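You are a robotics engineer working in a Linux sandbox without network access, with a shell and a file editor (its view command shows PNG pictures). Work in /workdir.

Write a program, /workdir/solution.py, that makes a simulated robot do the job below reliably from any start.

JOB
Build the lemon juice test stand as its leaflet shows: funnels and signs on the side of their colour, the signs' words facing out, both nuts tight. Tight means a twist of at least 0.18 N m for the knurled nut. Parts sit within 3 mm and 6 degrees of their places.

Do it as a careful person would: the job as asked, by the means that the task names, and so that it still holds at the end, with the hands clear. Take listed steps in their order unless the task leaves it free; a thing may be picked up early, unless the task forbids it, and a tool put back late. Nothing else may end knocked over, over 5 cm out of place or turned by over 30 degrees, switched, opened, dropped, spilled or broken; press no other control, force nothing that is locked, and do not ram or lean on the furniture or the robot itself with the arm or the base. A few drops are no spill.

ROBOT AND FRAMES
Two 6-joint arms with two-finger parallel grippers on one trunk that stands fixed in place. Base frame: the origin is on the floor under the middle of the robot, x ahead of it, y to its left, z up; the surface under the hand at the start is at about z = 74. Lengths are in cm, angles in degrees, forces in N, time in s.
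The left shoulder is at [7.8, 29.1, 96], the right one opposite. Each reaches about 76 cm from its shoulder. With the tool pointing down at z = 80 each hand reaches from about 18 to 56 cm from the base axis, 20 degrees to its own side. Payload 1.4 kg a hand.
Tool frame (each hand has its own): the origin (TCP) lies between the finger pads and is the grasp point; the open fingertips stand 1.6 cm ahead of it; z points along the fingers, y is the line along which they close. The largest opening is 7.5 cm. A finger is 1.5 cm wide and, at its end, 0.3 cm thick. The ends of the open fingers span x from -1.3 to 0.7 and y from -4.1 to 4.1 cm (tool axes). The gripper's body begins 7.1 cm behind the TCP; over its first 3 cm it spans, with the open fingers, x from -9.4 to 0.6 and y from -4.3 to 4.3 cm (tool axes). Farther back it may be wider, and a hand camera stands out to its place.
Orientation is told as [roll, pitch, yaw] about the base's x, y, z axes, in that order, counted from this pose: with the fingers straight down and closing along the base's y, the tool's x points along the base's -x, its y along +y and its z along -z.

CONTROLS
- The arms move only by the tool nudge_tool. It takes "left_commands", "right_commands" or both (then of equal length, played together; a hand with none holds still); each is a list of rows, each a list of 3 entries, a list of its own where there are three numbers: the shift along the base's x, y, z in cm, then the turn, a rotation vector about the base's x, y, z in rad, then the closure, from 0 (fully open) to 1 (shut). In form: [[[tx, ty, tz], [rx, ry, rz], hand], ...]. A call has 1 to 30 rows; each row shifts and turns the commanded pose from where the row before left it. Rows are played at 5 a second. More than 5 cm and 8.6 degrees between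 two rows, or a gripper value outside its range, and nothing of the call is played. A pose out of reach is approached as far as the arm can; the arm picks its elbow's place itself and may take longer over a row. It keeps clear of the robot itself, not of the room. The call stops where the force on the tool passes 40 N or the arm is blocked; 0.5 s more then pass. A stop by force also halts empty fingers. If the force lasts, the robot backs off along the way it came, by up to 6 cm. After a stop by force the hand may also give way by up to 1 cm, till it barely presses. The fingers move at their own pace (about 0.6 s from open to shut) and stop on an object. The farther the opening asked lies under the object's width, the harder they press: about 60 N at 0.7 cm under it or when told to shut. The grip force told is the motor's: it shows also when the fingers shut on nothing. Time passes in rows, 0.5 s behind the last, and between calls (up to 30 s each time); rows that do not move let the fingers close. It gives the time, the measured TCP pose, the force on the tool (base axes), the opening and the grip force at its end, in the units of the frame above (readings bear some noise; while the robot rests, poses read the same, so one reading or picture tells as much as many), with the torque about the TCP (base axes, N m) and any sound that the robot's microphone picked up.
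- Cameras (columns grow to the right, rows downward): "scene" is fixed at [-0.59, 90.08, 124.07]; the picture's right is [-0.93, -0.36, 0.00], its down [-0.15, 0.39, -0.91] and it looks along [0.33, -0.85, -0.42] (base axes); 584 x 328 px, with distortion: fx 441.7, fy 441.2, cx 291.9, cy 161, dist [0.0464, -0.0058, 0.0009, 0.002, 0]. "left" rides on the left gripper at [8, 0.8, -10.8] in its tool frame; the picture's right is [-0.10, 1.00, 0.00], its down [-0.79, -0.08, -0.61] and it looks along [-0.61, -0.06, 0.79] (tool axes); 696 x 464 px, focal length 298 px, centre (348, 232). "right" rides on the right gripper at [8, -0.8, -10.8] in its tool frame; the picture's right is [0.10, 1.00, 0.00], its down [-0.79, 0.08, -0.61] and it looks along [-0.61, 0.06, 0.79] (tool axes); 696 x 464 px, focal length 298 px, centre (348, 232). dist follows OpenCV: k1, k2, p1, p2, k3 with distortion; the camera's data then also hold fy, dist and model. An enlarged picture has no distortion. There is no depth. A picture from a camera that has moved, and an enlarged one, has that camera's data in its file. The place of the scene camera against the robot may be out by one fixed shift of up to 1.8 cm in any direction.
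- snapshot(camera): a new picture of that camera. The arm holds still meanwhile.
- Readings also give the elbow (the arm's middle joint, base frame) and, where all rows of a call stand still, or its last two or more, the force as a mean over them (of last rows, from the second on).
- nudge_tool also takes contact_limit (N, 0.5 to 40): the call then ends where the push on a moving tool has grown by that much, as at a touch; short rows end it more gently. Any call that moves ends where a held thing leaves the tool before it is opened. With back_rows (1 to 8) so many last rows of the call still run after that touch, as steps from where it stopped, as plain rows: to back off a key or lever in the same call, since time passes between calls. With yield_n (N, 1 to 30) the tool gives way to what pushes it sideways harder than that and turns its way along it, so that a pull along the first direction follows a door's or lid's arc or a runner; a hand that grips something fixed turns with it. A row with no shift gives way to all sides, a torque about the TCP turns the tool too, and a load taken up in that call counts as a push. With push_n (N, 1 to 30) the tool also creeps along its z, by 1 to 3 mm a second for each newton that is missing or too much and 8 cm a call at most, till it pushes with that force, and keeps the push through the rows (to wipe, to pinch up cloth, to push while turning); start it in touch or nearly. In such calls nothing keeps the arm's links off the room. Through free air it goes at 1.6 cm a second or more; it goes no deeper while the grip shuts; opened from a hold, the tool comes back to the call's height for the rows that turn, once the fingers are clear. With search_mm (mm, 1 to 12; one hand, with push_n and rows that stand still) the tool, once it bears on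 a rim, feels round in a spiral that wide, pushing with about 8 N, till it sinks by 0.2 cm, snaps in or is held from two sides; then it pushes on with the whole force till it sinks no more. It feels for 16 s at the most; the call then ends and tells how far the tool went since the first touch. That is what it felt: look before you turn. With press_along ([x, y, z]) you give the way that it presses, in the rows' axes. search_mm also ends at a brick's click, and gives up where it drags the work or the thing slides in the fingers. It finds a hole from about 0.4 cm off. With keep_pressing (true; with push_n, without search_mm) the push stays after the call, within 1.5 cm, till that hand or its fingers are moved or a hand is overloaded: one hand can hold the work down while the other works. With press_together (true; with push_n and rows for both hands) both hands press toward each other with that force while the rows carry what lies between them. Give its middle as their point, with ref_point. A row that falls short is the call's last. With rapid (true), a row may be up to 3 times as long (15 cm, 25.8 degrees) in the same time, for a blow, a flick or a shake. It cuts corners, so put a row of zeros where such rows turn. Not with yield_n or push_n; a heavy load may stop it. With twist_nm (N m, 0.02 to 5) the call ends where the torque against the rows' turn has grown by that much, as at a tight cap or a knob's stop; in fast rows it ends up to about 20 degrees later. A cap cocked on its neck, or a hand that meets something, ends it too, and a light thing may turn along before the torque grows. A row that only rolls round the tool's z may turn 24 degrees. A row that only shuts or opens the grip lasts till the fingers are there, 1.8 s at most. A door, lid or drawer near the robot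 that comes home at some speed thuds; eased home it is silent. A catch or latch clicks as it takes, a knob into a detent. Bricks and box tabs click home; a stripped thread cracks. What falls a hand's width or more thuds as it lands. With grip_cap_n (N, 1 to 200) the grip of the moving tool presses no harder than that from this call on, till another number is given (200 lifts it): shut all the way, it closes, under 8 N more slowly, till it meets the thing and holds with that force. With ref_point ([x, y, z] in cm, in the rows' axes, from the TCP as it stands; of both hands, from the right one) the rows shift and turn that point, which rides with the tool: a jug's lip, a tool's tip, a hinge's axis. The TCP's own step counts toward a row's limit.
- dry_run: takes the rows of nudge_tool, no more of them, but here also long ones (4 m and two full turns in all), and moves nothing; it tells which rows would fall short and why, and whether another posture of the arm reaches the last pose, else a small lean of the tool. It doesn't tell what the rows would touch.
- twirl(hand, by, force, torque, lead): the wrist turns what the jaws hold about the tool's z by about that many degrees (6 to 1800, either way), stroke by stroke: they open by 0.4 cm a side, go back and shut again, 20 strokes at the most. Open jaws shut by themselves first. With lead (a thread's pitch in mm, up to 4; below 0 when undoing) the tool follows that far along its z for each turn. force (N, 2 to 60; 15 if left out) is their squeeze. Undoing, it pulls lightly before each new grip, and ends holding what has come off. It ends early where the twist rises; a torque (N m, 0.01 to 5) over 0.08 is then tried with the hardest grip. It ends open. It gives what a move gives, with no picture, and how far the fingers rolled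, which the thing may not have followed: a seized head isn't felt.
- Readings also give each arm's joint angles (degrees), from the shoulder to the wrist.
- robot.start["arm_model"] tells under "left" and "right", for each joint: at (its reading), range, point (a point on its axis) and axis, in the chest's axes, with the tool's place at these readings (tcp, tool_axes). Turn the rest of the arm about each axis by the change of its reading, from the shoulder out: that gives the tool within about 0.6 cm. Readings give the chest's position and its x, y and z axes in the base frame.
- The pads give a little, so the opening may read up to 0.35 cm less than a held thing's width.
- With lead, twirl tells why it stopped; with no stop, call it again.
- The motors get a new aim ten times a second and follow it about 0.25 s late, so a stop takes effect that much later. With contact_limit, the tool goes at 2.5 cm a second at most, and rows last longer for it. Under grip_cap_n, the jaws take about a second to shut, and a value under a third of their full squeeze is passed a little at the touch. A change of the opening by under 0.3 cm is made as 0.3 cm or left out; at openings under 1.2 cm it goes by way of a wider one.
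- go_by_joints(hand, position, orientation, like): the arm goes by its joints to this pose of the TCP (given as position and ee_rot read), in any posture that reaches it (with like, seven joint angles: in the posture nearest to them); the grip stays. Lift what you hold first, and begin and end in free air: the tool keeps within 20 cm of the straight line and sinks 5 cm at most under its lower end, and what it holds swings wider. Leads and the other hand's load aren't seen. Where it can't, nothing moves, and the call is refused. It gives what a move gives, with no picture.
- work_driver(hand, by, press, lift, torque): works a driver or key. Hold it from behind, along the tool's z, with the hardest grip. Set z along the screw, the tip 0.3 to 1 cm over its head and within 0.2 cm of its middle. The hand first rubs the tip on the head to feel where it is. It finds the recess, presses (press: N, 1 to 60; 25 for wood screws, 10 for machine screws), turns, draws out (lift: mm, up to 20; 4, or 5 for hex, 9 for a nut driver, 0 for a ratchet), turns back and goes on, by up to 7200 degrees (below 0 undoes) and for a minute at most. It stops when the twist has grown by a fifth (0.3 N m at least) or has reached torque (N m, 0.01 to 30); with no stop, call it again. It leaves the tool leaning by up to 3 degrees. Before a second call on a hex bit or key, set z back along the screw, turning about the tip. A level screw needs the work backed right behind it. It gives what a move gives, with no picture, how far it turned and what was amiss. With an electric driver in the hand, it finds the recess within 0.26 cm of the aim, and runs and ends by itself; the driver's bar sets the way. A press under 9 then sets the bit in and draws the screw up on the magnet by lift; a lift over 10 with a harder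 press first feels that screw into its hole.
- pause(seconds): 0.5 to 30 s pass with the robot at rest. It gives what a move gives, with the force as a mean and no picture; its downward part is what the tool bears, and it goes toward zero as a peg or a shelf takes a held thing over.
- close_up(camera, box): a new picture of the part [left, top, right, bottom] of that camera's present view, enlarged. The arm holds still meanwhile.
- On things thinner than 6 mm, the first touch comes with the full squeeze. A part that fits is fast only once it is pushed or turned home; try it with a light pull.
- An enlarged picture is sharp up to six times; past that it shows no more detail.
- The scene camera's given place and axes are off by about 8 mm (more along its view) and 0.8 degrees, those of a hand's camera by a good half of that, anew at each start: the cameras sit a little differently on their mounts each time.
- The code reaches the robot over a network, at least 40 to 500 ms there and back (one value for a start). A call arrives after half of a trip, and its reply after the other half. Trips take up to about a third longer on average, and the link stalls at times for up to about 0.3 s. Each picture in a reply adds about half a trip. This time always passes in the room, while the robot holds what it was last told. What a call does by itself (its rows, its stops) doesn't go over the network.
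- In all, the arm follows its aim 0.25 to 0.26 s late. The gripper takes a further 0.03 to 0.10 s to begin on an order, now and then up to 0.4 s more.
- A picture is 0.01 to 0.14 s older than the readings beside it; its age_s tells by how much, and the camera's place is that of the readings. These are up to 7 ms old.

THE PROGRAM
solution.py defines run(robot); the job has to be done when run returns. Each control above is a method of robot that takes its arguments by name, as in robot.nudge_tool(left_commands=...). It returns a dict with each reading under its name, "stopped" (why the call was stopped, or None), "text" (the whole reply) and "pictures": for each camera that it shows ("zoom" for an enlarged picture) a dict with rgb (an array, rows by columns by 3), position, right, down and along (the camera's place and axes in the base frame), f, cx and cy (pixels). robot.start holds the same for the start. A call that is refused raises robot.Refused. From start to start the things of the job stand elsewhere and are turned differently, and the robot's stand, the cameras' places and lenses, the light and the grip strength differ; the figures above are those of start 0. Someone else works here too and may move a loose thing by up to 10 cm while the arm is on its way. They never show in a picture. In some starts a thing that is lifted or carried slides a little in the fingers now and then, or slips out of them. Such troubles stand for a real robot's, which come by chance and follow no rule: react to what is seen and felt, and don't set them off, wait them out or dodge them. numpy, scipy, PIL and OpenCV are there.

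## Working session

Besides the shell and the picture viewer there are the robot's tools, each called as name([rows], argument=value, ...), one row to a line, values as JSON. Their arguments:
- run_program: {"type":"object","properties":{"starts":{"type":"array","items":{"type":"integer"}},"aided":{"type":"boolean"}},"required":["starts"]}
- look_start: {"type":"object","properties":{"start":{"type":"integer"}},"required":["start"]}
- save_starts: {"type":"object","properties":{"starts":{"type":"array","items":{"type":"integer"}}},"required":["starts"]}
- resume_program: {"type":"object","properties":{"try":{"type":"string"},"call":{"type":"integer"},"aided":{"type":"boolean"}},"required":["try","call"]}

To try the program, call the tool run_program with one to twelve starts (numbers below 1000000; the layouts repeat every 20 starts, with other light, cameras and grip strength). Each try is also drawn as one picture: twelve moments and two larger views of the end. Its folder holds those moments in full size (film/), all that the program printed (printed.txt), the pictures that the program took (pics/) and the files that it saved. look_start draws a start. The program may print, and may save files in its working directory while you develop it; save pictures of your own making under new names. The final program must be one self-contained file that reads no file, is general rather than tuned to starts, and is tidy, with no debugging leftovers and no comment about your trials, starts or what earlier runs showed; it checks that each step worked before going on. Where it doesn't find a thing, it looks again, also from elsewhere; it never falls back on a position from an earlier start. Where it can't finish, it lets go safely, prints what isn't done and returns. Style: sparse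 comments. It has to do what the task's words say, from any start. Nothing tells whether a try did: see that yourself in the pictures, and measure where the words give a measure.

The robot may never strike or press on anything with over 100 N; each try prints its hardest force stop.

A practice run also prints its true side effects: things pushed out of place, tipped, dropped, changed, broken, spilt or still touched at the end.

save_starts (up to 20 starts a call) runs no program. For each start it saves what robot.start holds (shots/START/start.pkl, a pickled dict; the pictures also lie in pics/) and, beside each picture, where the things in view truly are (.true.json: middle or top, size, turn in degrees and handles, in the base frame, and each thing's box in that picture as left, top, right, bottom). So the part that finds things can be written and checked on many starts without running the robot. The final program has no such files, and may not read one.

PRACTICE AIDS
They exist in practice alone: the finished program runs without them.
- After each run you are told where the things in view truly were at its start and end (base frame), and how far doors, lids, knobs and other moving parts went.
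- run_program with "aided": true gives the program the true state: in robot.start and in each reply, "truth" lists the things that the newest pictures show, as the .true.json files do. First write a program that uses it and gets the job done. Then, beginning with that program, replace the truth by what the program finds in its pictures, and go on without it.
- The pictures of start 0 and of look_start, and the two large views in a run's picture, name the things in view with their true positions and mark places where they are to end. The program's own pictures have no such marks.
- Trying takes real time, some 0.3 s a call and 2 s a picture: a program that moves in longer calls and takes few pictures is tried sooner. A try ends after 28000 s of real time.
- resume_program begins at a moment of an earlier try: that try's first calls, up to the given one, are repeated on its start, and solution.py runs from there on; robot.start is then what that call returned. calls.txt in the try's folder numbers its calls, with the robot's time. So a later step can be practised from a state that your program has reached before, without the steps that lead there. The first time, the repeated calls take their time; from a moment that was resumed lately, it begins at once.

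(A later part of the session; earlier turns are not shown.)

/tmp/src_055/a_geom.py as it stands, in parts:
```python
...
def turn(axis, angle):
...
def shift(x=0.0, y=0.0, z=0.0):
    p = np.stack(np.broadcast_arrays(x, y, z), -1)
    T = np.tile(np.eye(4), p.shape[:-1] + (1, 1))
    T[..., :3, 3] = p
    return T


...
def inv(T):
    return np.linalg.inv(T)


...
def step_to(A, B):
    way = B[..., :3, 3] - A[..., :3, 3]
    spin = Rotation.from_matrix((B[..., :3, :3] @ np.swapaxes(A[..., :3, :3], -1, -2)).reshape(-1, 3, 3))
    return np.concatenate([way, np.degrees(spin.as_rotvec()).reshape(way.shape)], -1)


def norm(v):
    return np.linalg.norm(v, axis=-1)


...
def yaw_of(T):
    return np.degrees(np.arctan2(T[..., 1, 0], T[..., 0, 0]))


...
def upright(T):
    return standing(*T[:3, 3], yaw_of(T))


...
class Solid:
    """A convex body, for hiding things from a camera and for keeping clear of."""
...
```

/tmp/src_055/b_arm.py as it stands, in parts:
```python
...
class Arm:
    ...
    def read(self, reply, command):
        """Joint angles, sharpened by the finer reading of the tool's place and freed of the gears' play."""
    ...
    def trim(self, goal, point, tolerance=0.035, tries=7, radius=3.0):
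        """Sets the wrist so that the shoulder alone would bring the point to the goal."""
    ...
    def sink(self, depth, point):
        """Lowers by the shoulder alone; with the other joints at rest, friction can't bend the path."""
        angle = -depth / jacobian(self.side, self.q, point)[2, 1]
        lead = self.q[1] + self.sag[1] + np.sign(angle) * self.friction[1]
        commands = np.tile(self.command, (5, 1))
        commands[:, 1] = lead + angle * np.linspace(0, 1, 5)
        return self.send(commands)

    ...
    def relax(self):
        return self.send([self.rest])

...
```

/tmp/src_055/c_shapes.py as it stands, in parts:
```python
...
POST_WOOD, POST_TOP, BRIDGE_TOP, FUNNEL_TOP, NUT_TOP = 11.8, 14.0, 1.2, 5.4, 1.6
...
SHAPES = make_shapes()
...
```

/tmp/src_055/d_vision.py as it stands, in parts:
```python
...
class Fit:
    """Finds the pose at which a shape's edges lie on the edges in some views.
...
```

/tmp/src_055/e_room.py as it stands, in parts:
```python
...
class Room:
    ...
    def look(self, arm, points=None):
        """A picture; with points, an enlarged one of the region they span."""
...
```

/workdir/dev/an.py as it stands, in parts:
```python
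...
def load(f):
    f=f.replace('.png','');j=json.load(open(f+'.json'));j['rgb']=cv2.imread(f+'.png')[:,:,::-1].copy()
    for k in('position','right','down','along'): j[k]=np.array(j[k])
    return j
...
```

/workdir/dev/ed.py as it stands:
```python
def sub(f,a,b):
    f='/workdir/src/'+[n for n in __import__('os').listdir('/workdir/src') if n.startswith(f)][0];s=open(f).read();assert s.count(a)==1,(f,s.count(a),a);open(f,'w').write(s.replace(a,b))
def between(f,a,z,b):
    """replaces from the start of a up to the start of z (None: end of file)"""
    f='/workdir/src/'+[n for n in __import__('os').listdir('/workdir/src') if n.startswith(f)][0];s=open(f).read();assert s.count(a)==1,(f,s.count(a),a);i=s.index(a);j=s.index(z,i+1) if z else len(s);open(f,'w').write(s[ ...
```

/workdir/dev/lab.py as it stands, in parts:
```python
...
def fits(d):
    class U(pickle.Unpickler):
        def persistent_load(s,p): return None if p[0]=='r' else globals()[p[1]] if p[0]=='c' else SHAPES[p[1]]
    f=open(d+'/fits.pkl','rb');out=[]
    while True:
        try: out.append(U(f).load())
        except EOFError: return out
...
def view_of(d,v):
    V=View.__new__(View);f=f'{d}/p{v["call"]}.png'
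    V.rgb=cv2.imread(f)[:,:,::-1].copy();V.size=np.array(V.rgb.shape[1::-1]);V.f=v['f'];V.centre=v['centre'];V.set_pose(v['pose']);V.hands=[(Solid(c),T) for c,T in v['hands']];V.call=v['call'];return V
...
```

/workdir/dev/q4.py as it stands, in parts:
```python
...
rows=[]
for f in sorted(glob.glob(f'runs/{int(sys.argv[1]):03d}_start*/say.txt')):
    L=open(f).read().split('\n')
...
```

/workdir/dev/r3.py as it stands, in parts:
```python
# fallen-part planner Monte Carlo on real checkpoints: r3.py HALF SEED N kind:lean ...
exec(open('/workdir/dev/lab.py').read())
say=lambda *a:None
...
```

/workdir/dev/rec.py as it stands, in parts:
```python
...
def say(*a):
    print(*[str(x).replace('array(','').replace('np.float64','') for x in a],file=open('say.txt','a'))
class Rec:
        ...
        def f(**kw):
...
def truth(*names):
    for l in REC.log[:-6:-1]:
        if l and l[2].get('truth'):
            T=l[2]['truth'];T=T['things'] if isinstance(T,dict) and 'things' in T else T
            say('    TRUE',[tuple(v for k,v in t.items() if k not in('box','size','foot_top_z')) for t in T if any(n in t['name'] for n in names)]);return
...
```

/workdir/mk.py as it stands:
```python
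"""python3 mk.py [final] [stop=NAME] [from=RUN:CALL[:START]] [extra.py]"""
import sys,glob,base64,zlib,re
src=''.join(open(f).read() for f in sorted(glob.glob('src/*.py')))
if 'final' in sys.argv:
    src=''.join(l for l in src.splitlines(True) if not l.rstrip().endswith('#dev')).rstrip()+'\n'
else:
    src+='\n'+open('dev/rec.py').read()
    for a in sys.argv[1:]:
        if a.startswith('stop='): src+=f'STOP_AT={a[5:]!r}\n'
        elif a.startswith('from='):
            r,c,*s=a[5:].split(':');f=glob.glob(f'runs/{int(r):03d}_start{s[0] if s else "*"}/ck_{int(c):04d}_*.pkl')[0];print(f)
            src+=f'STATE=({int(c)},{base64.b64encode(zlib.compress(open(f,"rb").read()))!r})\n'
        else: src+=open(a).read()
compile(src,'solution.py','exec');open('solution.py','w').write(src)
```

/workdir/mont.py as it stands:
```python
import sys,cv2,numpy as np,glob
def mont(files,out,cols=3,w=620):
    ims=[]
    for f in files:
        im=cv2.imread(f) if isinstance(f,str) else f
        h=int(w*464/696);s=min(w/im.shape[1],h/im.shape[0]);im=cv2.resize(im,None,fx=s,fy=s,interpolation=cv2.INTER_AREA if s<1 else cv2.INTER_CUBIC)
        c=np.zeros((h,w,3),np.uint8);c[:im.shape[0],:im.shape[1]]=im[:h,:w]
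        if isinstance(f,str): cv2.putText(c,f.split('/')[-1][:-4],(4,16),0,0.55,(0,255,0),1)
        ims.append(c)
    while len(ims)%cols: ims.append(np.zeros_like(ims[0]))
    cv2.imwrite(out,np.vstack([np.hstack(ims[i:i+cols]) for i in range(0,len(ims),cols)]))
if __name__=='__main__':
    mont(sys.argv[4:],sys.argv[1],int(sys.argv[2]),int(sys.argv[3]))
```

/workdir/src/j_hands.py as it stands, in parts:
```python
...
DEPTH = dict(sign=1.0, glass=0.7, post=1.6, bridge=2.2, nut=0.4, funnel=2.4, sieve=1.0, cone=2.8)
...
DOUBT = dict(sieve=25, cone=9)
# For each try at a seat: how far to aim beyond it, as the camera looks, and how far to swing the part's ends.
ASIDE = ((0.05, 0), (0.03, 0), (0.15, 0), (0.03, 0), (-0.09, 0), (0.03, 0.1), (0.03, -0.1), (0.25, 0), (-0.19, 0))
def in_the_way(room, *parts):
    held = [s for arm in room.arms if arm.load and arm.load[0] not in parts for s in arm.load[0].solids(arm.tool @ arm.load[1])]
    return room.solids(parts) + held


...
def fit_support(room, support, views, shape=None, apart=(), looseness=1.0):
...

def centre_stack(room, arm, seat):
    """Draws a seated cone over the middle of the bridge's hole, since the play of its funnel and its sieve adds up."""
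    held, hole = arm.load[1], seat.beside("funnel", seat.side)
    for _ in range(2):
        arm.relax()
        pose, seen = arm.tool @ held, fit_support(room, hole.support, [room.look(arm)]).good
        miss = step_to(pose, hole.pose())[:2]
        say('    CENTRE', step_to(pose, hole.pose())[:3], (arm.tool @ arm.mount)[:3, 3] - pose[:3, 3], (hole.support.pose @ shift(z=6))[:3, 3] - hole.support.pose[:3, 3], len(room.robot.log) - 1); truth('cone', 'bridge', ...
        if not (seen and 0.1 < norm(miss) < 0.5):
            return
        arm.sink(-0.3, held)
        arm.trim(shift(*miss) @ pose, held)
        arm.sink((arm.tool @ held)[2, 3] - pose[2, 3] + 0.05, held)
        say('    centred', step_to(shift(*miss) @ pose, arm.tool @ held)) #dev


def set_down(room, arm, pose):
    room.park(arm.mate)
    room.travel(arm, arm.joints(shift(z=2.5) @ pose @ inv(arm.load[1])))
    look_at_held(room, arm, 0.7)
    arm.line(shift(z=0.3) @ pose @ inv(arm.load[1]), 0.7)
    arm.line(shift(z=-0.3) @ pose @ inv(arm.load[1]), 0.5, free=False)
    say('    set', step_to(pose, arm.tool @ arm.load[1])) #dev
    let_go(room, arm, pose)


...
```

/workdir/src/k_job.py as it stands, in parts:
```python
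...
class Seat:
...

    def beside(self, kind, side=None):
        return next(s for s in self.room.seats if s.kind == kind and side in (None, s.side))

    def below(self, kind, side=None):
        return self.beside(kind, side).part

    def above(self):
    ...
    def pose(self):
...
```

View /workdir/v/c.png

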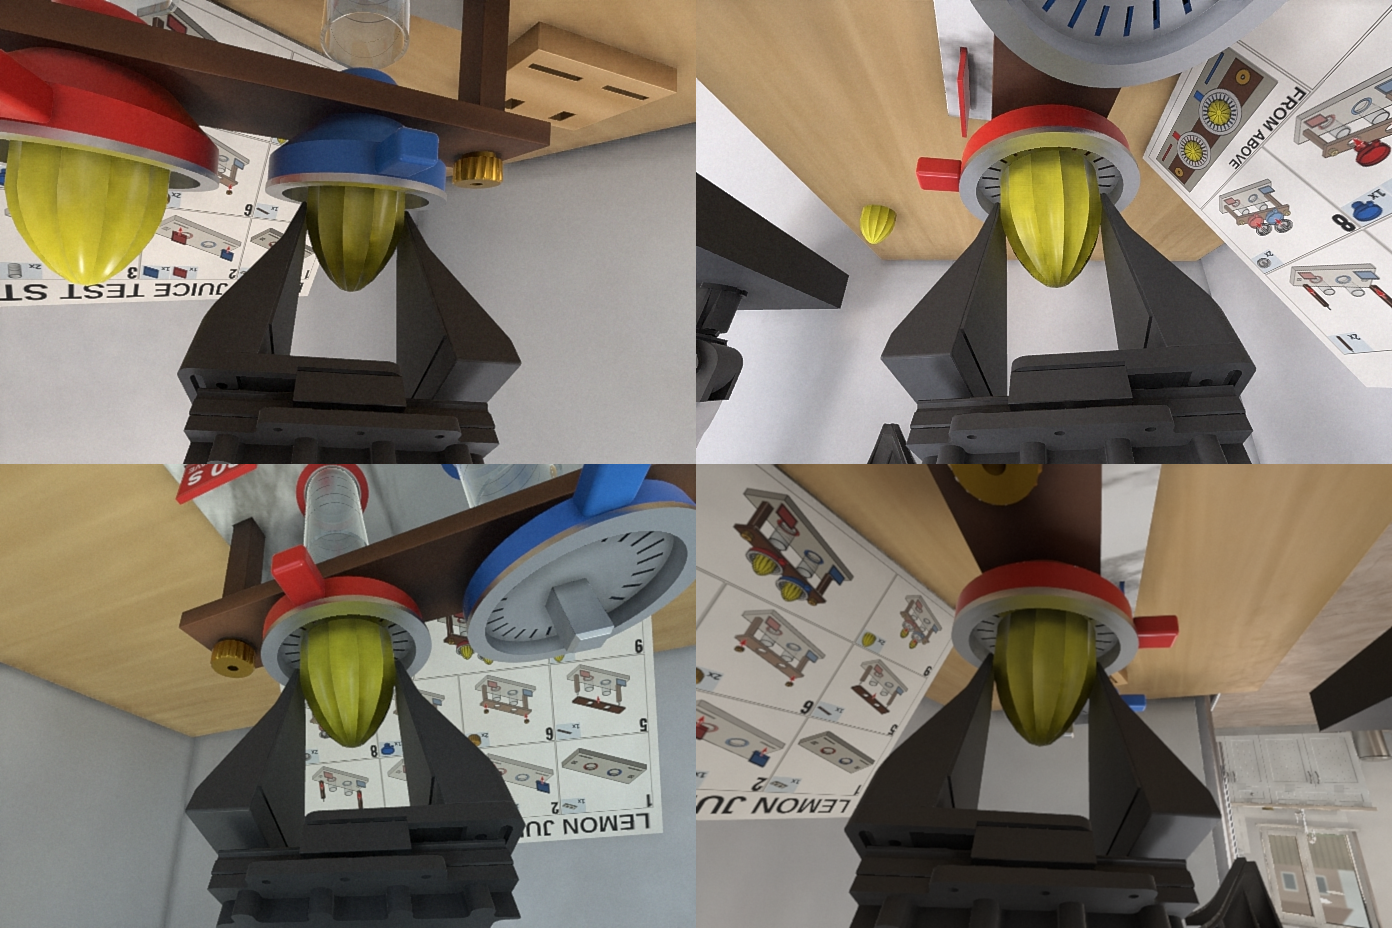

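```bash
cd /workdir && cat dev/lab.py; sed -n 1,58p src/d_vision.py; sed -n 95,140p src/c_shapes.py
```

```text
import sys,glob,os,pickle,time
sys.path.insert(0,'/workdir')
for _f in sorted(glob.glob('/workdir/src/*.py')): exec(compile(open(_f).read(),_f,'exec'))
from mont import mont
from lay import things
np.set_printoptions(precision=2,suppress=True,linewidth=200)
class Fake: pass
def rundir(n,s=None): return glob.glob(f'/workdir/runs/{int(n):03d}_start{"*" if s is None else s}')[0]
def survey_data(d,cal=True):
    r=Fake();r.start=pickle.load(open(d+'/log.pkl','rb'))[0][2];room=Room(r);A={a.name:a for a in room.arms};V=[]
    for p in pickle.load(open(d+'/views.pkl','rb')):
        a=A[p['arm']];a.q=a.command=p['posture'];V.append(View(p,a,[]))
    def repose():
        for v in V: T=v.arm.tool_at(v.posture);v.set_pose(T@v.arm.camera_mount());v.hands=hand_solids(T,7.5)
    repose()
    if os.path.exists(d+'/cal.pkl'): S,F=pickle.load(open(d+'/cal.pkl','rb'))
    else:
        S=[(i,v.inverse@f.pose) for i,v in enumerate(V[:18]) for f in [slab_in(v)] if f];F={a.name:fingers_in([v for v in V if v.arm is a]) for a in room.arms}
        pickle.dump((S,F),open(d+'/cal.pkl','wb'))
    S=[(V[i],T) for i,T in S];F={A[k]:f for k,f in F.items()}
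    slab=calibrate(room.arms,S,F);repose()
    return room,V,S,F,slab
def overlay(view,shape,T,E=None,size=420,pad=15,col=(0,255,0)):
    if E is None:
        eye=apply(inv(T),view.eye);E=shape.outline(eye)
        for s in shape.solids: E=E[~s.hides(eye,E[:,:3],-.04)]
    u=view.project(apply(T,E[:,:3]));lo=u.min(0)-pad;hi=u.max(0)+pad;k=min(size*1.5/(hi-lo)[0],size/(hi-lo)[1]);c=(lo+hi)/2
    o=np.array([size*.75,size/2])-c*k
    im=cv2.warpAffine((255*(view.rgb[:,:,::-1]/255.)**.75).astype(np.uint8),np.array([[k,0,o[0]],[0,k,o[1]]]),(int(size*1.5),size),flags=cv2.INTER_CUBIC)
    for p in u*k+o: cv2.circle(im,(int(p[0]*16),int(p[1]*16)),14,col,-1,cv2.LINE_AA,4)
    return im
KIND={'marble slab':'slab','funnel bridge':'bridge','square post':'post','test glass':'glass','knurled nut':'nut','pip sieve':'sieve','reamer cone':'cone','post holder':'rack'}
def true_parts(i,slab=None,T=None):
    out=[]
    for t in (T or things(i%20)):
        n=t['name'];k=KIND.get(n) or n.split()[1];P=standing(t['centre'][0],t['centre'][1],t['foot_top_z'][0],t['yaw'])
        if k=='funnel': P=P@shift(y=.95)
        out.append(Part(k,P,None if n in KIND else n.split()[0]))
    if slab is not None:
        D=slab@inv([p for p in out if p.kind=='slab'][0].pose)
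        for p in out: p.pose=D@p.pose
    return out
import io
def fits(d):
    class U(pickle.Unpickler):
        def persistent_load(s,p): return None if p[0]=='r' else globals()[p[1]] if p[0]=='c' else SHAPES[p[1]]
    f=open(d+'/fits.pkl','rb');out=[]
    while True:
        try: out.append(U(f).load())
        except EOFError: return out
def ck(d,call):
    class U(pickle.Unpickler):
        def persistent_load(s,p): return None if p[0]=='r' else globals()[p[1]] if p[0]=='c' else SHAPES[p[1]]
    return U(open(glob.glob(f'{d}/ck_{call:04d}_*')[0],'rb')).load()
def view_of(d,v):
    V=View.__new__(View);f=f'{d}/p{v["call"]}.png'
    V.rgb=cv2.imread(f)[:,:,::-1].copy();V.size=np.array(V.rgb.shape[1::-1]);V.f=v['f'];V.centre=v['centre'];V.set_pose(v['pose']);V.hands=[(Solid(c),T) for c,T in v['hands']];V.call=v['call'];return V
def refit(d,F,**k): return Fit(SHAPES[F['kind']],F['guess'],k.pop('spread',F['spread']),[view_of(d,v) for v in F['views']],[(Solid(c),T) for c,T in F['others']],**k)
def show(d,calls,out='v/a.png',cols=3,w=620):
    """pictures with the visible edge samples of all fits made on them"""
    FS=fits(d);ims=[]
    for c in calls:
        im=None
        for F in FS:
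            for v in F['views']:
                if v['call']!=c: continue
                V=view_of(d,v)
                if im is None: im=cv2.resize((255*(V.rgb[:,:,::-1]/255.)**.75).astype(np.uint8),None,fx=1.5,fy=1.5,interpolation=cv2.INTER_CUBIC)
                f=Fit.__new__(Fit);f.shape=SHAPES[F['kind']];f.views=[V];f.blockers=[[(Solid(c_),T) for c_,T in F['others']]+V.hands]
                E=f.samples(F['pose'])[0]
                for p in (V.project(apply(F['pose'],E[:,:3]))+.5)*1.5-.5: cv2.circle(im,(int(p[0]*16),int(p[1]*16)),30,(0,255,0) if F['match']>.3 else (255,0,255),-1,cv2.LINE_AA,4)
        if im is None: im=cv2.imread(f'{d}/p{c}.png')
        cv2.putText(im,str(c),(5,30),0,1,(0,255,255),2);ims.append(im)
    mont(ims,out,cols,w)
def dims(make,p0,recs,sig=.1,iters=5,widths=(.2,.15,.1,.07,.05),loose=1.):
    """recs: (dir, fit record). Joint Gauss-Newton on the shape's parameters and all poses."""
    names=list(p0);p=np.array([p0[n] for n in names],float);p_0=p.copy();mk=lambda p:make(**dict(zip(names,p)))
    D=[]
    for d,F in recs:
        f=Fit.__new__(Fit);f.views=[view_of(d,v) for v in F['views']][-1:];f.guess=F['pose'];f.spread=F['spread']*loose;f.images=[v.smooth() for v in f.views]
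        f.blockers=[[(Solid(c),T) for c,T in F['others']]+v.hands for v in f.views];f.z=np.zeros(6);D.append(f)
    for width in widths:
      for rep in range(2):
        S=mk(p);Sp=[mk(p+1e-3*e) for e in np.eye(len(p))];H=np.eye(len(p))/sig**2;g=-(p-p_0)/sig**2;keep=[];ms=[]
        for f in D:
            v=f.views[0];poses=f.pose_at(f.z+np.vstack([np.zeros(6),1e-3*np.eye(6)]));T=poses[0];eye=apply(inv(T),v.eye);E=S.outline(eye);m=np.ones(len(E),bool)
            for so in S.solids: m&=~so.hides(eye,E[:,:3],-.04)
            P=apply(T,E[:,:3]);m&=v.inside(v.project(P),5)&v.sees(P,f.blockers[0],-.1)
            u,n=f.across(v,poses,E[m]);sc=v.scale(T[:3,3]);reach=max(width*sc,2);off,w=f.nearest_edges(f.images[0],u[0],n[0],reach);noise=np.hypot(.5,.015*sc)
            A=((u[1:]-u[0])*n[0]).sum(-1).T/1e-3/noise;b=off/noise
            B=np.array([((v.project(apply(T,o[m,:3]))-u[0])*n[0]).sum(-1)/1e-3/noise if len(o)==len(m) else 0*b for o in (s.outline(eye) for s in Sp)]).T
            w2=.3*w/(1+(b/(reach/noise/2.5))**2);Haa=A.T@(A*w2[:,None])+np.eye(6);Hab=A.T@(B*w2[:,None]);ga=A.T@(w2*b)-f.z;K=np.linalg.inv(Haa)
            H+=B.T@(B*w2[:,None])-Hab.T@K@Hab;g+=B.T@(w2*b)-Hab.T@K@ga;keep.append((K,Hab,ga));ms.append(np.mean(w*np.exp(-.5*(b/1.5)**2)))
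        dp=np.linalg.solve(H,g);p=p+dp
        for f,(K,Hab,ga) in zip(D,keep): f.z=f.z+K@(ga-Hab@dp)
    print({n:(round(float(x),3),round(float(s),3)) for n,x,s in zip(names,p,np.sqrt(np.diag(np.linalg.inv(H))))},np.array(ms))
    return mk(p),D
def recs(kind,runs,least=.3):
    return [(rundir(*(r if isinstance(r,tuple) else (r,))),F) for r in runs for F in fits(rundir(*(r if isinstance(r,tuple) else (r,)))) if F['kind']==kind and F['match']>least]
def show_dims(S,D,idx,cols=3):
    mont([overlay(D[i].views[0],S,D[i].pose_at(D[i].z)) for i in idx],'v/a.png',cols,620)
def motion_log(d,room=None):
    """per nudge call and arm: (call, arm, commands, q before, q after)"""
    L=pickle.load(open(d+'/log.pkl','rb'));k=next(i for i,l in enumerate(L) if l)
    if room is None: r=Fake();r.start=L[k][2];room=Room(r)
    out=[]
    for i,(name,kw,r) in list(enumerate(L))[k+1:] if not k else [(i,L[i]) for i in range(k+1,len(L))]:
        if name!='nudge_tool' or 'refused' in r: continue
        for a in room.arms:
            rows=kw.get(a.name+'_commands')
            if rows:
                T=forward(a.side,a.command);C=[a.command]
                for t,w,_ in rows: T=moved(T,np.r_[t,np.degrees(w)]);C.append(inverse(a.side,T))
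                q0=a.q.copy();a.command=C[-1];a.read(r,r['stopped']);out.append((i,a,np.array(C),q0,a.q.copy()))
    return out
def bench(d):
    """room with calibrated arms, survey views, slab pose"""
    L=pickle.load(open(d+'/log.pkl','rb'));n=int(sorted(glob.glob(d+'/ck_*survey*'))[0].split('ck_')[1][:4]);old=ck(d,n)
    r=Fake();r.start=L[0][2];room=Room(r);V=[];A={a.name:a for a in room.arms}
    for a,o in zip(room.arms,old.arms): a.errors=o.errors
    for i,(name,kw,rep) in enumerate(L[:n+1]):
        if 'left_joint angles' in rep:
            for a in room.arms: a.read(rep,None)
        if name=='snapshot':
            a=A[kw['camera']];p=dict(rep['pictures'][a.name]);p['rgb']=cv2.imread(f'{d}/p{i}.png')[:,:,::-1].copy();v=View(p,a,hand_solids(a.tool,7.5));v.call=i;V.append(v)
    for a in room.arms: a.wood=wood_of([v for v in V if v.arm is a])
    return room,V,old.parts[0].pose
# ---------------------------------------------------------------- fitting shapes to pictures

def sample(image, uv):
    uv = np.asarray(uv, np.float32)
    flat = uv.reshape(-1, 2)
    padded = np.resize(flat, (-(-len(flat) // 1000), 1000, 2))
    out = cv2.remap(image, padded, None, cv2.INTER_LINEAR, borderMode=cv2.BORDER_REPLICATE)
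    return out.reshape((-1,) + image.shape[2:])[:len(flat)].reshape(uv.shape[:-1] + image.shape[2:])


class Eye:
    """A hand's camera at some pose."""
    f, centre, size = 298.0, np.array([347.5, 231.5]), np.array([696, 464])

    def __init__(self, pose):
        self.set_pose(pose)

    def set_pose(self, pose):
        self.pose, self.inverse, self.eye = pose, inv(pose), pose[:3, 3]

    def project(self, points):
        p = apply(self.inverse, points)
        return p[..., :2] / np.maximum(p[..., 2:], 0.5) * self.f + self.centre

    def inside(self, uv, border=3):
        return ((uv > border) & (uv < self.size - 1 - border)).all(-1)

    def sees(self, points, solids, slack=-0.15):
        seen = np.ones(len(points), bool)
        for solid, T in solids:
            back = inv(T)
            seen &= ~solid.hides(apply(back, self.eye), apply(back, points), -slack)
        return seen

    def scale(self, point):
        return self.f / norm(point - self.eye)


class View(Eye):
    """A picture of a hand's camera, with the place it was taken from."""

    def __init__(self, picture, arm, hands):
        super().__init__(arm.tool @ arm.camera_mount())
        self.rgb, self.size = picture["rgb"], np.array(picture["rgb"].shape[1::-1])
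        self.f, self.centre = picture["f"], np.array([picture["cx"], picture["cy"]]) - 0.5
        self.arm, self.posture, self.hands = arm, arm.q, hands

    def smooth(self):
        return cv2.GaussianBlur(self.rgb.astype(np.float32), (0, 0), 0.7)


class Fit:
    """Finds the pose at which a shape's edges lie on the edges in some views.

    The pose may depart from the guess by spread @ z, with z of unit variance.
    """

    def __init__(self, shape, guess, spread, views, others=(), search=True):
    sign = Shape(
        [Solid(plate)], [], np.vstack([grid((-2.4, -1.2, 0, 1.2, 2.4), [0], (1.5, 4.3)), grid((-2.5, 2.5), [0], (2.4, 3.4))]),
        period=360, creases=creases(plate, 0.19))
    post = Shape(
        [block((-0.9, 0.9), (-0.9, 0.9), (0, POST_WOOD)), drum((0.3, POST_WOOD), (0.3, 13.85), (0.2, POST_TOP))],
        [uprights(0.895, 0.895, 0.1, POST_WOOD, 16), frame(0.895, 0.895, POST_WOOD, (4, 4)), frame(0.9, 0.9, 0.1, (5, 5)),
         circle(0.2, POST_TOP + 0.02, 8)],
        grid([0], [0], np.linspace(3.5, 11, 10)), [(0.293, POST_WOOD, 0.293, 13.85)], 90)
    glass = Shape(
        [drum((1.87, 0), (2.2, 7.6))],
        [circle(2.2, 7.6, 40), circle(1.95, 7.6, 30), circle(1.87, 0, 36)]
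        + [circle(1.87 + 0.043 * z, z, 12) for z in (1.6, 2.64, 3.68, 4.72)],
        np.vstack([ring(1.2, z, 5) for z in (1.2, 3, 5, 6.8)]), [(1.87, 0, 2.2, 7.6)])
    nut = Shape(
        [drum((0.9, 0), (0.9, 0.4)), drum((1.22, 0.4), (1.22, NUT_TOP))],
        [circle(1.21, NUT_TOP, 36), circle(0.341, NUT_TOP, 20), circle(1.24, 0.39, 36), circle(0.341, 0, 20), circle(0.91, 0, 26)],
        np.vstack([ring(0.8, NUT_TOP, 8), ring(0.6, 0.5, 4)]), [(1.24, 0.4, 1.24, NUT_TOP)])
    funnel = Shape(
        [drum((1.83, 0), (1.83, 2.34)), drum((1.83, 2.34), (4.25, 4.19), (4.25, FUNNEL_TOP)),
         block((-0.7, 0.7), (-6.1, -4.1), (4.34, 5.33))],
        [circle(4.25, FUNNEL_TOP, 56), circle(3.935, FUNNEL_TOP, 40), circle(4.25, 4.19, 40), circle(1.83, 0, 32),
         frame(0.697, 0.95, 5.33, (4, 6), 0, -5.15), frame(0.697, 0.95, 4.34, (4, 6), 0, -5.15),
         uprights(0.697, 0, 4.34, 5.33, 2, 0, -6.1)],
        ring(3.4, 5.0, 14), [(1.83, 0, 1.83, 2.34), (1.83, 2.34, 4.25, 4.19)], 360)
    sieve = Shape(
        [drum((3.4, 0), (3.8, 1)), drum((4.3, 1.0), (4.3, 1.3)), block((-0.66, 0.66), (-0.66, 0.66), (1, 3.0))],
        [circle(4.3, 1.3, 56), circle(3.54, 1.3, 40), circle(4.3, 1.0, 30), frame(0.503, 0.503, 3.2, (4, 4)),
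         frame(0.664, 0.664, 3.0, (3, 3)), uprights(0.664, 0.664, 1.3, 3.0, 6)],
        np.vstack([ring(3.9, 1.3, 12), ring(1.8, 0.5, 6)]), period=90)
    ribs = np.stack([ring(r, z, 12) for r, z in CONE_RIB], 1)
    socket = Shape([block((-2, 2), (-2, 2), (0, 1))], [frame(0.69, 0.69, 0, (8, 8))], None)
    cone = Shape(
        [Solid(np.vstack([*ribs, ring(2.4, 0, 24)]))],
        [circle(2.395, 0, 72)] + [edge(a, b, 2 if a[2] < 3 else 1, 0.25) for rib in ribs for a, b in zip(rib, rib[1:])],
        np.vstack([ring(1.6, 1, 6), ring(1.3, 3, 6), ring(0.3, 4.6, 2)]), period=90)
    rack = Shape(
        [block((-8.5, 8.5), (-5, 5), (0, 2.4))], [frame(8.5, 5, 2.4, (20, 12)), frame(8.5, 5, 0, (20, 12))],
        grid([0], [0], [2.4]), period=360)
    board = [on_leaflet(y, up) for y, up in ((-21, 0), (21, 0), (21, 29.7), (-21, 29.7))]
    leaflet = Shape(
        [Solid(board + [(x, y, 0) for x in (0, 17) for y in (-21, 21)])],
        [edge(board[i - 1], board[i], 30, 0.03) for i in range(4)], None, period=360)
    return dict(leaflet=leaflet, slab=slab, bridge=bridge, sign=sign, post=post, glass=glass, nut=nut,
                funnel=funnel, sieve=sieve, cone=cone, socket=socket, rack=rack)
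```

```bash
cd /workdir && cat > dev/q5.py <<'E'
exec(open('/workdir/dev/lab.py').read())
import re
E=[]
for d in sorted(glob.glob('runs/056_start*')):
    FS=fits(d);L=pickle.load(open(d+'/log.pkl','rb'))
    calls=[int(l.split()[-1]) for l in open(d+'/say.txt') if 'CENTRE' in l]
    for c in calls:
        i=next(i for i,F in enumerate(FS) if F['views'][0]['call']==c);V=view_of(d,FS[i]['views'][0])
        sv=next(F for F in FS[i::-1] if F['kind']=='sieve');cone=next(F for F in FS[i::-1] if F['kind']=='cone')
        fu=min([F for F in FS[:i] if F['kind']=='funnel' and F['pose'][2,3]>80 and F['match']>.5][::-1],key=lambda F:round(norm(F['pose'][:2,3]-sv['pose'][:2,3])/2))
        sl=[t for t in L[c][2]['truth'] if 'sieve' in t['name'] and t['centre'][2]>90];fl=[t for t in L[c][2]['truth'] if 'funnel' in t['name'] and 'bridge' not in t['name']]
        s=min(sl,key=lambda t:norm(np.array(t['centre'][:2])-sv['pose'][:2,3]));f=min(fl,key=lambda t:norm(np.array(t['centre'][:2])-sv['pose'][:2,3]))
        b=np.radians(f['yaw']);true=np.array(f['centre'][:2])+.95*np.array([-np.sin(b),np.cos(b)])-s['centre'][:2]
        far=[(Solid(c_),T) for c_,T in FS[i]['others'] if norm(T[:2,3]-sv['pose'][:2,3])>1.5 or T[2,3]<80]
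        cs=[(o,cone['pose']) for o in SHAPES['cone'].solids]
        out=[]
        for views in ([V],[view_of(d,sv['views'][-1])]) if c==calls[0] or calls[calls.index(c)-1]<c-20 else ([V],):
            a=Fit(SHAPES['sieve'],upright(sv['pose']),[.25,.25,.2,.6,.6,.7],views,far+cs)
            g=a.pose@shift(z=1-FUNNEL_TOP)@turn(Z,yaw_of(inv(a.pose)@fu['pose']))
            k=Fit(SHAPES['funnel'],g,[.1,.1,.005,.1,.1,3],views,far+cs+[(o,a.pose) for o in SHAPES['sieve'].solids])
            m=step_to(g,k.pose)[:2];u=a.pose[:2,3]-V.eye[:2];u/=norm(u);R=np.array([u,[-u[1],u[0]]])
            out.append(f'{R@m} {a.match:.2f} {k.match:.2f} {k.weakest:.2f} {k.count}');E.append(np.r_[views[0] is V,R@m,R@true])
        print(d[-3:],c,R@true,*out,flush=True)
E=np.array(E)
for w in (0,1):
    e=E[E[:,0]==w];print(w,(e[:,1:3]-e[:,3:]).mean(0),(e[:,1:3]-e[:,3:]).std(0),e[:,3:].mean(0),e[:,3:].std(0),[np.corrcoef(e[:,1+k],e[:,3+k])[0,1] for k in (0,1)])
E
python3 dev/q5.py
```

```text
176 820 [ 0.06 -0.04] [ 0.11 -0.07] 0.90 0.64 0.58 61 [ 0.06 -0.03] 0.90 0.70 0.38 5
176 829 [-0.06  0.02] [0.01 0.04] 0.91 0.57 0.56 62
176 867 [0.03 0.06] [ 0.05 -0.  ] 0.90 0.66 0.64 56 [0.06 0.  ] 0.86 0.80 0.45 4
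176 874 [0.03 0.06] [0.02 0.07] 0.89 0.63 0.60 56
177 1147 [-0.01 -0.08] [ 0.   -0.08] 0.88 0.51 0.46 65 [-0.01 -0.03] 0.88 0.74 0.65 9
177 1154 [ 0.06 -0.01] [ 0.03 -0.05] 0.89 0.58 0.54 66
177 1186 [-0.08 -0.01] [0.04 0.1 ] 0.85 0.51 0.40 91 [0.06 0.09] 0.87 0.60 0.48 16
177 1193 [-0.08 -0.01] [0.02 0.03] 0.85 0.48 0.39 91
178 790 [-0.05 -0.  ] [-0.    0.01] 0.92 0.65 0.57 61 [0.03 0.02] 0.91 0.87 0.84 5
178 799 [-0.08 -0.1 ] [-0.   -0.01] 0.91 0.63 0.58 61
178 834 [-0.11  0.03] [0.02 0.  ] 0.94 0.72 0.65 44 [0.   0.01] 0.96 0.73 0.75 11
179 964 [0.03 0.03] [0.15 0.  ] 0.88 0.49 0.42 89 [ 0.02 -0.08] 0.91 0.59 0.49 11
179 974 [-0.1   0.02] [0.02 0.03] 0.85 0.52 0.49 91
179 1044 [ 0.05 -0.02] [ 0.12 -0.05] 0.92 0.59 0.58 66 [0.   0.01] 0.90 0.68 0.70 4
179 1051 [-0.07  0.05] [-0.01  0.01] 0.91 0.60 0.54 66
180 780 [-0.08 -0.06] [ 0.07 -0.13] 0.86 0.49 0.43 65 [ 0.12 -0.1 ] 0.88 0.65 0.66 19
180 815 [-0.04 -0.09] [-0.02  0.05] 0.83 0.41 0.32 71 [-0.02 -0.04] 0.86 0.61 0.48 9
180 827 [-0.1  -0.17] [-0.01 -0.09] 0.85 0.49 0.44 72
181 759 [-0.05  0.02] [-0.01  0.04] 0.82 0.63 0.54 49 [0.02 0.05] 0.82 0.97 0.97 3
181 767 [-0.02  0.11] [-0.01  0.05] 0.82 0.63 0.56 50
181 802 [-0.03 -0.15] [ 0.1  -0.13] 0.88 0.49 0.44 54 [ 0.02 -0.01] 0.86 0.54 0.17 17
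182 873 [-0.06 -0.15] [ 0.05 -0.05] 0.90 0.59 0.56 59 [ 0.01 -0.03] 0.83 0.69 0.34 18
182 907 [-0.05 -0.03] [ 0.01 -0.07] 0.88 0.45 0.43 91 [ 0.04 -0.07] 0.88 0.47 0.46 11
182 914 [ 0.03 -0.09] [ 0.02 -0.09] 0.87 0.50 0.50 91
183 967 [-0.05  0.07] [-0.02  0.04] 0.89 0.49 0.49 84 [0.02 0.02] 0.93 0.71 0.57 12
183 1002 [-0.1  -0.02] [-0.01  0.06] 0.85 0.52 0.45 87 [-0.07 -0.02] 0.87 0.57 0.45 27
183 1014 [-0.1 -0. ] [ 0.01 -0.04] 0.84 0.44 0.36 86
0 [0.06 0.02] [0.06 0.07] [-0.03 -0.03] [0.05 0.06] [np.float64(0.1465517333248334), np.float64(0.31526735350629587)]
1 [0.07 0.01] [0.05 0.06] [-0.04 -0.02] [0.05 0.07] [np.float64(0.5259065035296979), np.float64(0.6341146144343126)]
```

```bash
cd /workdir && python3 - <<'E'
exec(open('/workdir/dev/ed.py').read())
between('j_','def centre_stack','def set_down','''def centre_sieve(room, arm, seat):
    """By its seated cone, draws a sieve to the middle of the funnel, since the play of the stacked parts adds up."""
    held, sieve, funnel = arm.load[1], seat.support, seat.below("funnel", seat.side)
    arm.relax()
    pose = arm.tool @ held
    for _ in range(2):
        view = room.look(arm)
        if not fit_support(room, sieve, [view]).good:
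            return
        under = sieve.pose @ shift(z=DEPTH["sieve"] - FUNNEL_TOP) @ turn(Z, yaw_of(inv(sieve.pose) @ funnel.pose))
        fit = Fit(funnel.shape, under, [0.1, 0.1, 0.005, 0.1, 0.1, 3], [view], in_the_way(room, funnel))
        sight = (under[:3, 3] - view.eye)[:2]
        miss = step_to(under, fit.pose)[:2] - FUNNEL_BIAS * sight / norm(sight)
        say('    CENTRE', miss, sight, round(fit.match, 2), len(room.robot.log) - 1); truth('cone', 'bridge', 'slab') #dev
        if fit.match < 0.35 or norm(miss) < 0.07:
            return
        goal = shift(*miss + step_to(pose, arm.tool @ held)[:2]) @ pose
        arm.sink(-0.25, held)
        arm.trim(goal, held)
        arm.sink((arm.tool @ held)[2, 3] - goal[2, 3] + 0.1, held)
        say('    centred', step_to(goal, arm.tool @ held)) #dev
        arm.relax()


''')
sub('j_','''# For each try at a seat:''','''# How much farther from the camera a funnel seems, against the sieve in it, than its place is.
FUNNEL_BIAS = 0.1
# For each try at a seat:''')
sub('k_','centre_stack(room','centre_sieve(room')
sub('k_','''    def beside(self, kind, side=None):
        return next(s for s in self.room.seats if s.kind == kind and side in (None, s.side))

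    def below(self, kind, side=None):
        return self.beside(kind, side).part
''','''    def below(self, kind, side=None):
        return next(s.part for s in self.room.seats if s.kind == kind and side in (None, s.side))
''')
E
python3 mk.py; awk '/TROUBLE the slab/{p=1} p' runs/056_start177/say.txt | grep -v -e '^ *trim' -e TRUE -e '^ *like' -e '^ *see' | cut -c1-170 | head -150
```

```text
    TROUBLE the slab can't be made out
    CHECK red funnel False 0.7 0.66 199 38
    CHECK blue funnel False 0.74 0.66 192 44
    CHECK red sign True 0.94 0.89 71 28
    CHECK blue sign True 0.97 0.93 67 34
    CHECK post False 0.74 0.52 73 50
    CHECK post False 0.81 0.7 74 44
    CHECK nut False 0.76 0.69 95 36
298.6 146 glass [('seat', 'right', 34, [52.83, -6.77]))]
    held glass 0.63 0.47 132 [ 0.03 -0.01 -0.04  0.43  0.22 -0.43] 
    base slab 0.89 0.77 327 [-0.01  0.09 -0.08  0.33  0.18  0.19]
    came [-0.28 -0.05  0.83 -0.06  0.18 -0.01]
    held glass 0.62 0.53 132 [ 0.01  0.   -0.02 -0.01  0.11  0.  ] 
    base slab 0.86 0.75 319 [ 0.03  0.09  0.06  0.08 -0.12  0.04]
    probe 0.7 [-0.1  -0.05  0.28  0.07  0.05  0.02]
    down [ 0.08  0.05  0.12  0.34 -0.53  0.06]
    held glass 0.61 0.53 111 [ 0.06 -0.01 -0.04  0.05  0.62 -0.03] 
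    base slab 0.85 0.71 313 [-0.03 -0.01  0.04 -0.02  0.02  0.04]
    result [  0.09   0.03  -0.06  -0.45  -1.15 165.01] True
CK 173 glass1 337.3 257 62
337.3 174 glass [('pick', 'left', 28, [58.34, 41.87])), ('seat', 'left', 28, [53.69,  3.75]))]
    came [-0.   -0.24 -0.07 -0.3   0.07 -0.13]
    width 4.26
    held glass 0.69 0.55 132 [-0.06  0.04  0.02 -0.31 -0.45  0.16] 
    held glass 0.69 0.58 131 [-0.    0.02 -0.   -0.17 -0.06  0.08] 
356.7 185 glass [('seat', 'left', 28, [53.69,  3.75]))]
    held glass 0.7 0.46 132 [ 0.   -0.01 -0.05  0.11 -0.15 -0.09] 
    base slab 0.88 0.8 251 [ 0.02 -0.02  0.01 -0.89  0.22 -0.34]
    came [-0.33  0.23  0.7   0.25  0.78 -0.03]
    held glass 0.68 0.45 113 [ 0.02  0.   -0.02 -0.    0.19 -0.  ] 
    base slab 0.87 0.77 237 [ 0.03  0.02 -0.05  0.06 -0.05  0.07]
    probe 0.7 [-0.09  0.05  0.19 -0.18  0.78 -0.18]
    down [ 0.    0.01  0.14 -0.33  0.52 -0.19]
    held glass 0.67 0.52 112 [ 0.04  0.   -0.02 -0.03  0.38  0.02] 
    base slab 0.86 0.76 236 [-0.04  0.    0.07  0.02 -0.03 -0.03]
    result [ 0.11  0.03 -0.08  0.03  0.13 59.87] True
CK 210 glass-1 386.8 287 64
386.8 211 post [('pick', 'left', 14, [53.31, 22.46])), ('table', 'left', 14, [41. , -4.5])), ('pick', 'right', 14, [41. , -4.5])), ('seat', 'right', 14, [ 52.19, -13.87])
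    came [-0.28 -0.16 -0.35 -0.19  0.58 -0.55]
    sank [-0.04 -0.   -0.04  0.44 -0.25 -0.34]
    width 1.75
    held post 0.88 0.8 47 [ 0.08  0.04 -0.01 -0.12  0.7   0.32] 
    held post 0.9 0.88 67 [-0.12 -0.03  0.02  0.16 -0.57  0.04] 
400.9 221 post [('table', 'left', 14, [41. , -4.5])), ('pick', 'right', 14, [41. , -4.5])), ('seat', 'right', 14, [ 52.19, -13.87]))]
    held post 0.92 0.82 67 [-0.03 -0.02  0.01  0.16 -0.06  0.22] 
    set [ 0.16 -0.01  0.17 -0.15 -0.26  0.01]
415.1 229 post [('pick', 'right', 14, [41.28, -4.48])), ('seat', 'right', 14, [ 52.19, -13.87]))]
    came [-0.05  0.    0.03  0.1   0.33  0.47]
    width 1.75
    held post 0.88 0.8 60 [-0.02 -0.06  0.04  0.36 -0.15  0.27] 
    held post 0.91 0.89 60 [ 0.   -0.    0.    0.04  0.01  0.17] 
433.8 239 post [('seat', 'right', 14, [ 52.19, -13.87]))]
    held post 0.94 0.86 60 [0.01 0.   0.02 0.09 0.21 0.47] 
    base slab 0.91 0.8 206 [-0.07  0.04 -0.11  0.59 -0.01  0.27]
    came [-0.2   0.    1.93 -0.44  0.25  0.04]
    held post 0.86 0.81 60 [ 0.   -0.01  0.    0.03  0.01 -0.01] 
    base slab 0.9 0.8 201 [ 0.01 -0.05 -0.02 -0.07  0.02 -0.05]
    probe 1.6 [ 0.1  -0.04  1.38 -0.44 -0.09  0.  ]
    wiggle [ 0.1  -0.06  0.5  -0.53  0.02 -0.12]
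    down [ 0.08 -0.1  -0.1  -0.55  0.01 -0.19]
    held post 0.94 0.94 43 [ 0.02  0.    0.   -0.03  0.11  0.01] 
    base slab 0.89 0.81 194 [ 0.01 -0.03  0.01  0.01  0.01 -0.13]
    result [  0.08  -0.1   -0.08  -0.14  -0.15 -89.69] True
CK 260 post1 461.0 326 68
461.0 261 post [('pick', 'left', 21, [53.84, 29.64])), ('seat', 'left', 21, [54.29, 11.  ]))]
    came [-0.16 -0.21 -0.11 -0.14  0.46  0.12]
    width 1.75
    held post 0.77 0.65 48 [0.03 0.02 0.06 0.03 0.12 0.17] 
    held post 0.8 0.75 67 [-0.06 -0.02  0.02  0.11 -0.25  0.04] 
478.2 271 post [('seat', 'left', 21, [54.29, 11.  ]))]
    held post 0.83 0.66 67 [-0.03 -0.01  0.02  0.23 -0.11  0.67] 
    base slab 0.9 0.77 198 [ 0.06  0.07  0.03 -0.3   0.18  0.1 ]
    came [-0.33  0.12  1.66  0.13  0.47  0.12]
    held post 0.82 0.75 67 [ 0.04 -0.   -0.01  0.01  0.18  0.  ] 
    base slab 0.9 0.72 181 [ 0.08  0.08  0.04  0.03 -0.11  0.08]
    probe 1.6 [ 0.02 -0.02  1.43  0.14  0.04  0.1 ]
    wiggle [0.1  0.14 0.61 0.32 0.01 0.23]
    down [ 0.09  0.16 -0.05  0.41 -0.08 -0.23]
    held post 0.75 0.67 50 [ 0.02 -0.04 -0.    0.23  0.13 -0.11] 
    base slab 0.9 0.82 176 [ 0.03  0.1   0.02 -0.02 -0.04  0.08]
    result [ 0.06 -0.15 -0.15  0.01 -0.13  0.43] True
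CK 297 post-1 509.3 355 70
509.3 298 bridge [('pick', 'left', 0, [33.8 , -0.91])), ('table', 'left', 0, [35. , 22.5])), ('pick', 'left', 35, [35. , 22.5])), ('seat', 'left', 35, [53.45, -1.16]))]
    came [ 0.06 -0.19  0.06 -0.07 -0.2  -0.2 ]
    width 6.79
    held bridge 0.86 0.79 196 [-0.15 -0.01  0.09  0.55  0.34 -0.29] 
    held bridge 0.8 0.69 198 [ 0.34  0.    0.16 -0.16  9.92  0.1 ] SLID
522.8 308 bridge [('table', 'left', 10, [35. , 22.5])), ('pick', 'left', 35, [35. , 22.5])), ('seat', 'left', 35, [53.45, -1.16]))]
    held bridge 0.81 0.71 198 [-0.01 -0.    0.    0.01 -0.02 -0.01] 
    set [-0.08  0.15  0.06 -0.27  0.19  0.46]
536.6 316 bridge [('pick', 'left', 35, [34.95, 22.71])), ('seat', 'left', 35, [53.45, -1.16]))]
    came [-0.87  0.1  -0.9   1.67  1.8  -0.42]
    sank [-0.83  0.06 -0.85  2.25  1.43 -0.31]
    sank [-0.82  0.15 -0.83  2.33  1.42 -0.25]
    width 0.0
    TROUBLE the fingers missed the bridge
559.1 329 bridge [('pick', 'left', 35, [35.  , 22.78])), ('seat', 'left', 35, [53.45, -1.16]))]
    TROUBLE the bridge is not where it was
    found again bridge 1.38 [35.55 20.1  74.64] 0
    CHECK bridge False 0.91 0.87 232 37
    CHECK blue sign True 0.84 0.56 67 41
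    CHECK post True 0.77 0.56 77 45
    CHECK nut False 0.76 0.72 87 38
    CHECK nut False 0.87 0.84 96 55
    CHECK glass True 0.52 0.51 130 45
604.6 344 bridge [('pick', 'left', 0, [35.55, 20.1 ])), ('table', 'left', 0, [35., 18.])), ('pick', 'left', 35, [35., 18.])), ('seat', 'left', 35, [53.45, -1.16]))]
    came [ 0.46 -0.51 -0.87 -0.43 -0.95 -0.62]
    sank [ 0.09 -0.04 -0.05  1.38 -0.46 -0.8 ]
    width 6.83
    held bridge 0.85 0.8 194 [-0.09 -0.04 -0.11  0.41 -0.24 -0.44] 
    held bridge 0.8 0.69 196 [ 0.31 -0.01  0.16  0.29  8.67 -0.17] SLID
638.0 357 bridge [('table', 'left', 9, [35.,  0.])), ('pick', 'left', 35, [35.,  0.])), ('seat', 'left', 35, [53.45, -1.16]))]
    held bridge 0.84 0.75 197 [ 0.01  0.01 -0.    0.02  0.12 -0.02] 
    set [-0.05 -0.03  0.2  -0.47  0.19 -0.1 ]
650.4 365 bridge [('pick', 'left', 35, [34.88, -0.32])), ('seat', 'left', 35, [53.45, -1.16]))]
    came [-0.01 -0.06 -0.1   0.75  0.32  0.14]
    width 6.65
    held bridge 0.89 0.81 199 [ 0.09 -0.03 -0.06  0.69  0.21 -0.16] 
    held bridge 0.85 0.75 200 [-0.03 -0.    0.07  0.07 -3.03  0.07] 
662.4 374 bridge [('seat', 'left', 33, [53.45, -1.16]))]
    held bridge 0.81 0.66 299 [-0.04 -0.    0.03 -0.03  0.02 -0.03] 
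    base slab 0.74 0.55 218 [-0.07 -0.3  -0.03 -0.18 -0.24 -0.33]
    came [-0.31  0.62  2.3   0.44  0.82  0.32]
    held bridge 0.8 0.69 305 [-0.    0.   -0.    0.   -0.08 -0.  ] 
    base slab 0.71 0.45 200 [ 0.15  0.1  -0.05  0.12  0.22 -0.05]
    probe 2.2 [ 0.24  0.23  2.39 -0.83 -1.37  0.32]
    wiggle [ 0.85  0.29  2.3  -0.61 -2.88  0.61]
    held bridge 0.79 0.67 325 [ 0.01  0.   -0.01 -0.04 -0.07 -0.02] 
    base slab 0.49 0.26 192 [ 0.28  0.01  0.16 -0.04  1.32 -0.22]
    came [-0.08  0.27  2.09  0.03  0.05  0.02]
    held bridge 0.79 0.67 314 [-0.01  0.    0.01  0.02 -0.06  0.03] 
    base slab 0.65 0.35 205 [-0.43 -0.03 -0.13 -0.1  -1.34  0.28]
    probe 2.2 [0.57 0.71 2.24 0.   1.2  0.9 ]
    wiggle [ 1.03  0.65  2.26 -0.08 -0.02  0.9 ]
    held bridge 0.8 0.69 322 [-0.    0.    0.    0.01 -0.11  0.03] 
    base slab 0.51 0.33 200 [ 0.06  0.09  0.16 -0.45  0.06 -0.07]
    came [-0.37  0.48  2.28  0.33  0.67  0.08]
    held bridge 0.8 0.68 306 [-0.01  0.    0.01 -0.   -0.03 -0.01] 
    base slab 0.61 0.26 204 [ 0.15 -0.14 -0.16  0.86  0.34 -0.53]
    probe 2.2 [ 0.57  0.54  2.29 -0.94 -2.69  0.87]
    wiggle [ 0.91  0.64  2.3  -0.9  -3.58  1.36]
    held bridge 0.79 0.65 326 [ 0.01  0.   -0.01 -0.   -0.09  0.03] 
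    base slab 0.52 0.27 190 [ 0.25 -0.02  0.1   0.19  0.64 -0.09]
    held bridge 0.8 0.63 293 [-0.02 -0.    0.02 -0.   -0.03 -0.01] 
    base slab 0.78 0.52 210 [-0.39  0.   -0.11 -0.76 -1.12  0.56]
    came [-0.23  0.51  2.31  0.31  0.81  0.33]
    held bridge 0.8 0.69 310 [ 0.    0.    0.   -0.01 -0.09 -0.03] 
    base slab 0.6 0.09 203 [ 0.05  0.06 -0.05  0.09  0.04  0.2 ]
    probe 2.2 [ 0.27  0.48  2.24  0.02 -0.76  0.73]
    wiggle [ 0.95  0.36  2.29 -0.24 -2.54  1.07]
```

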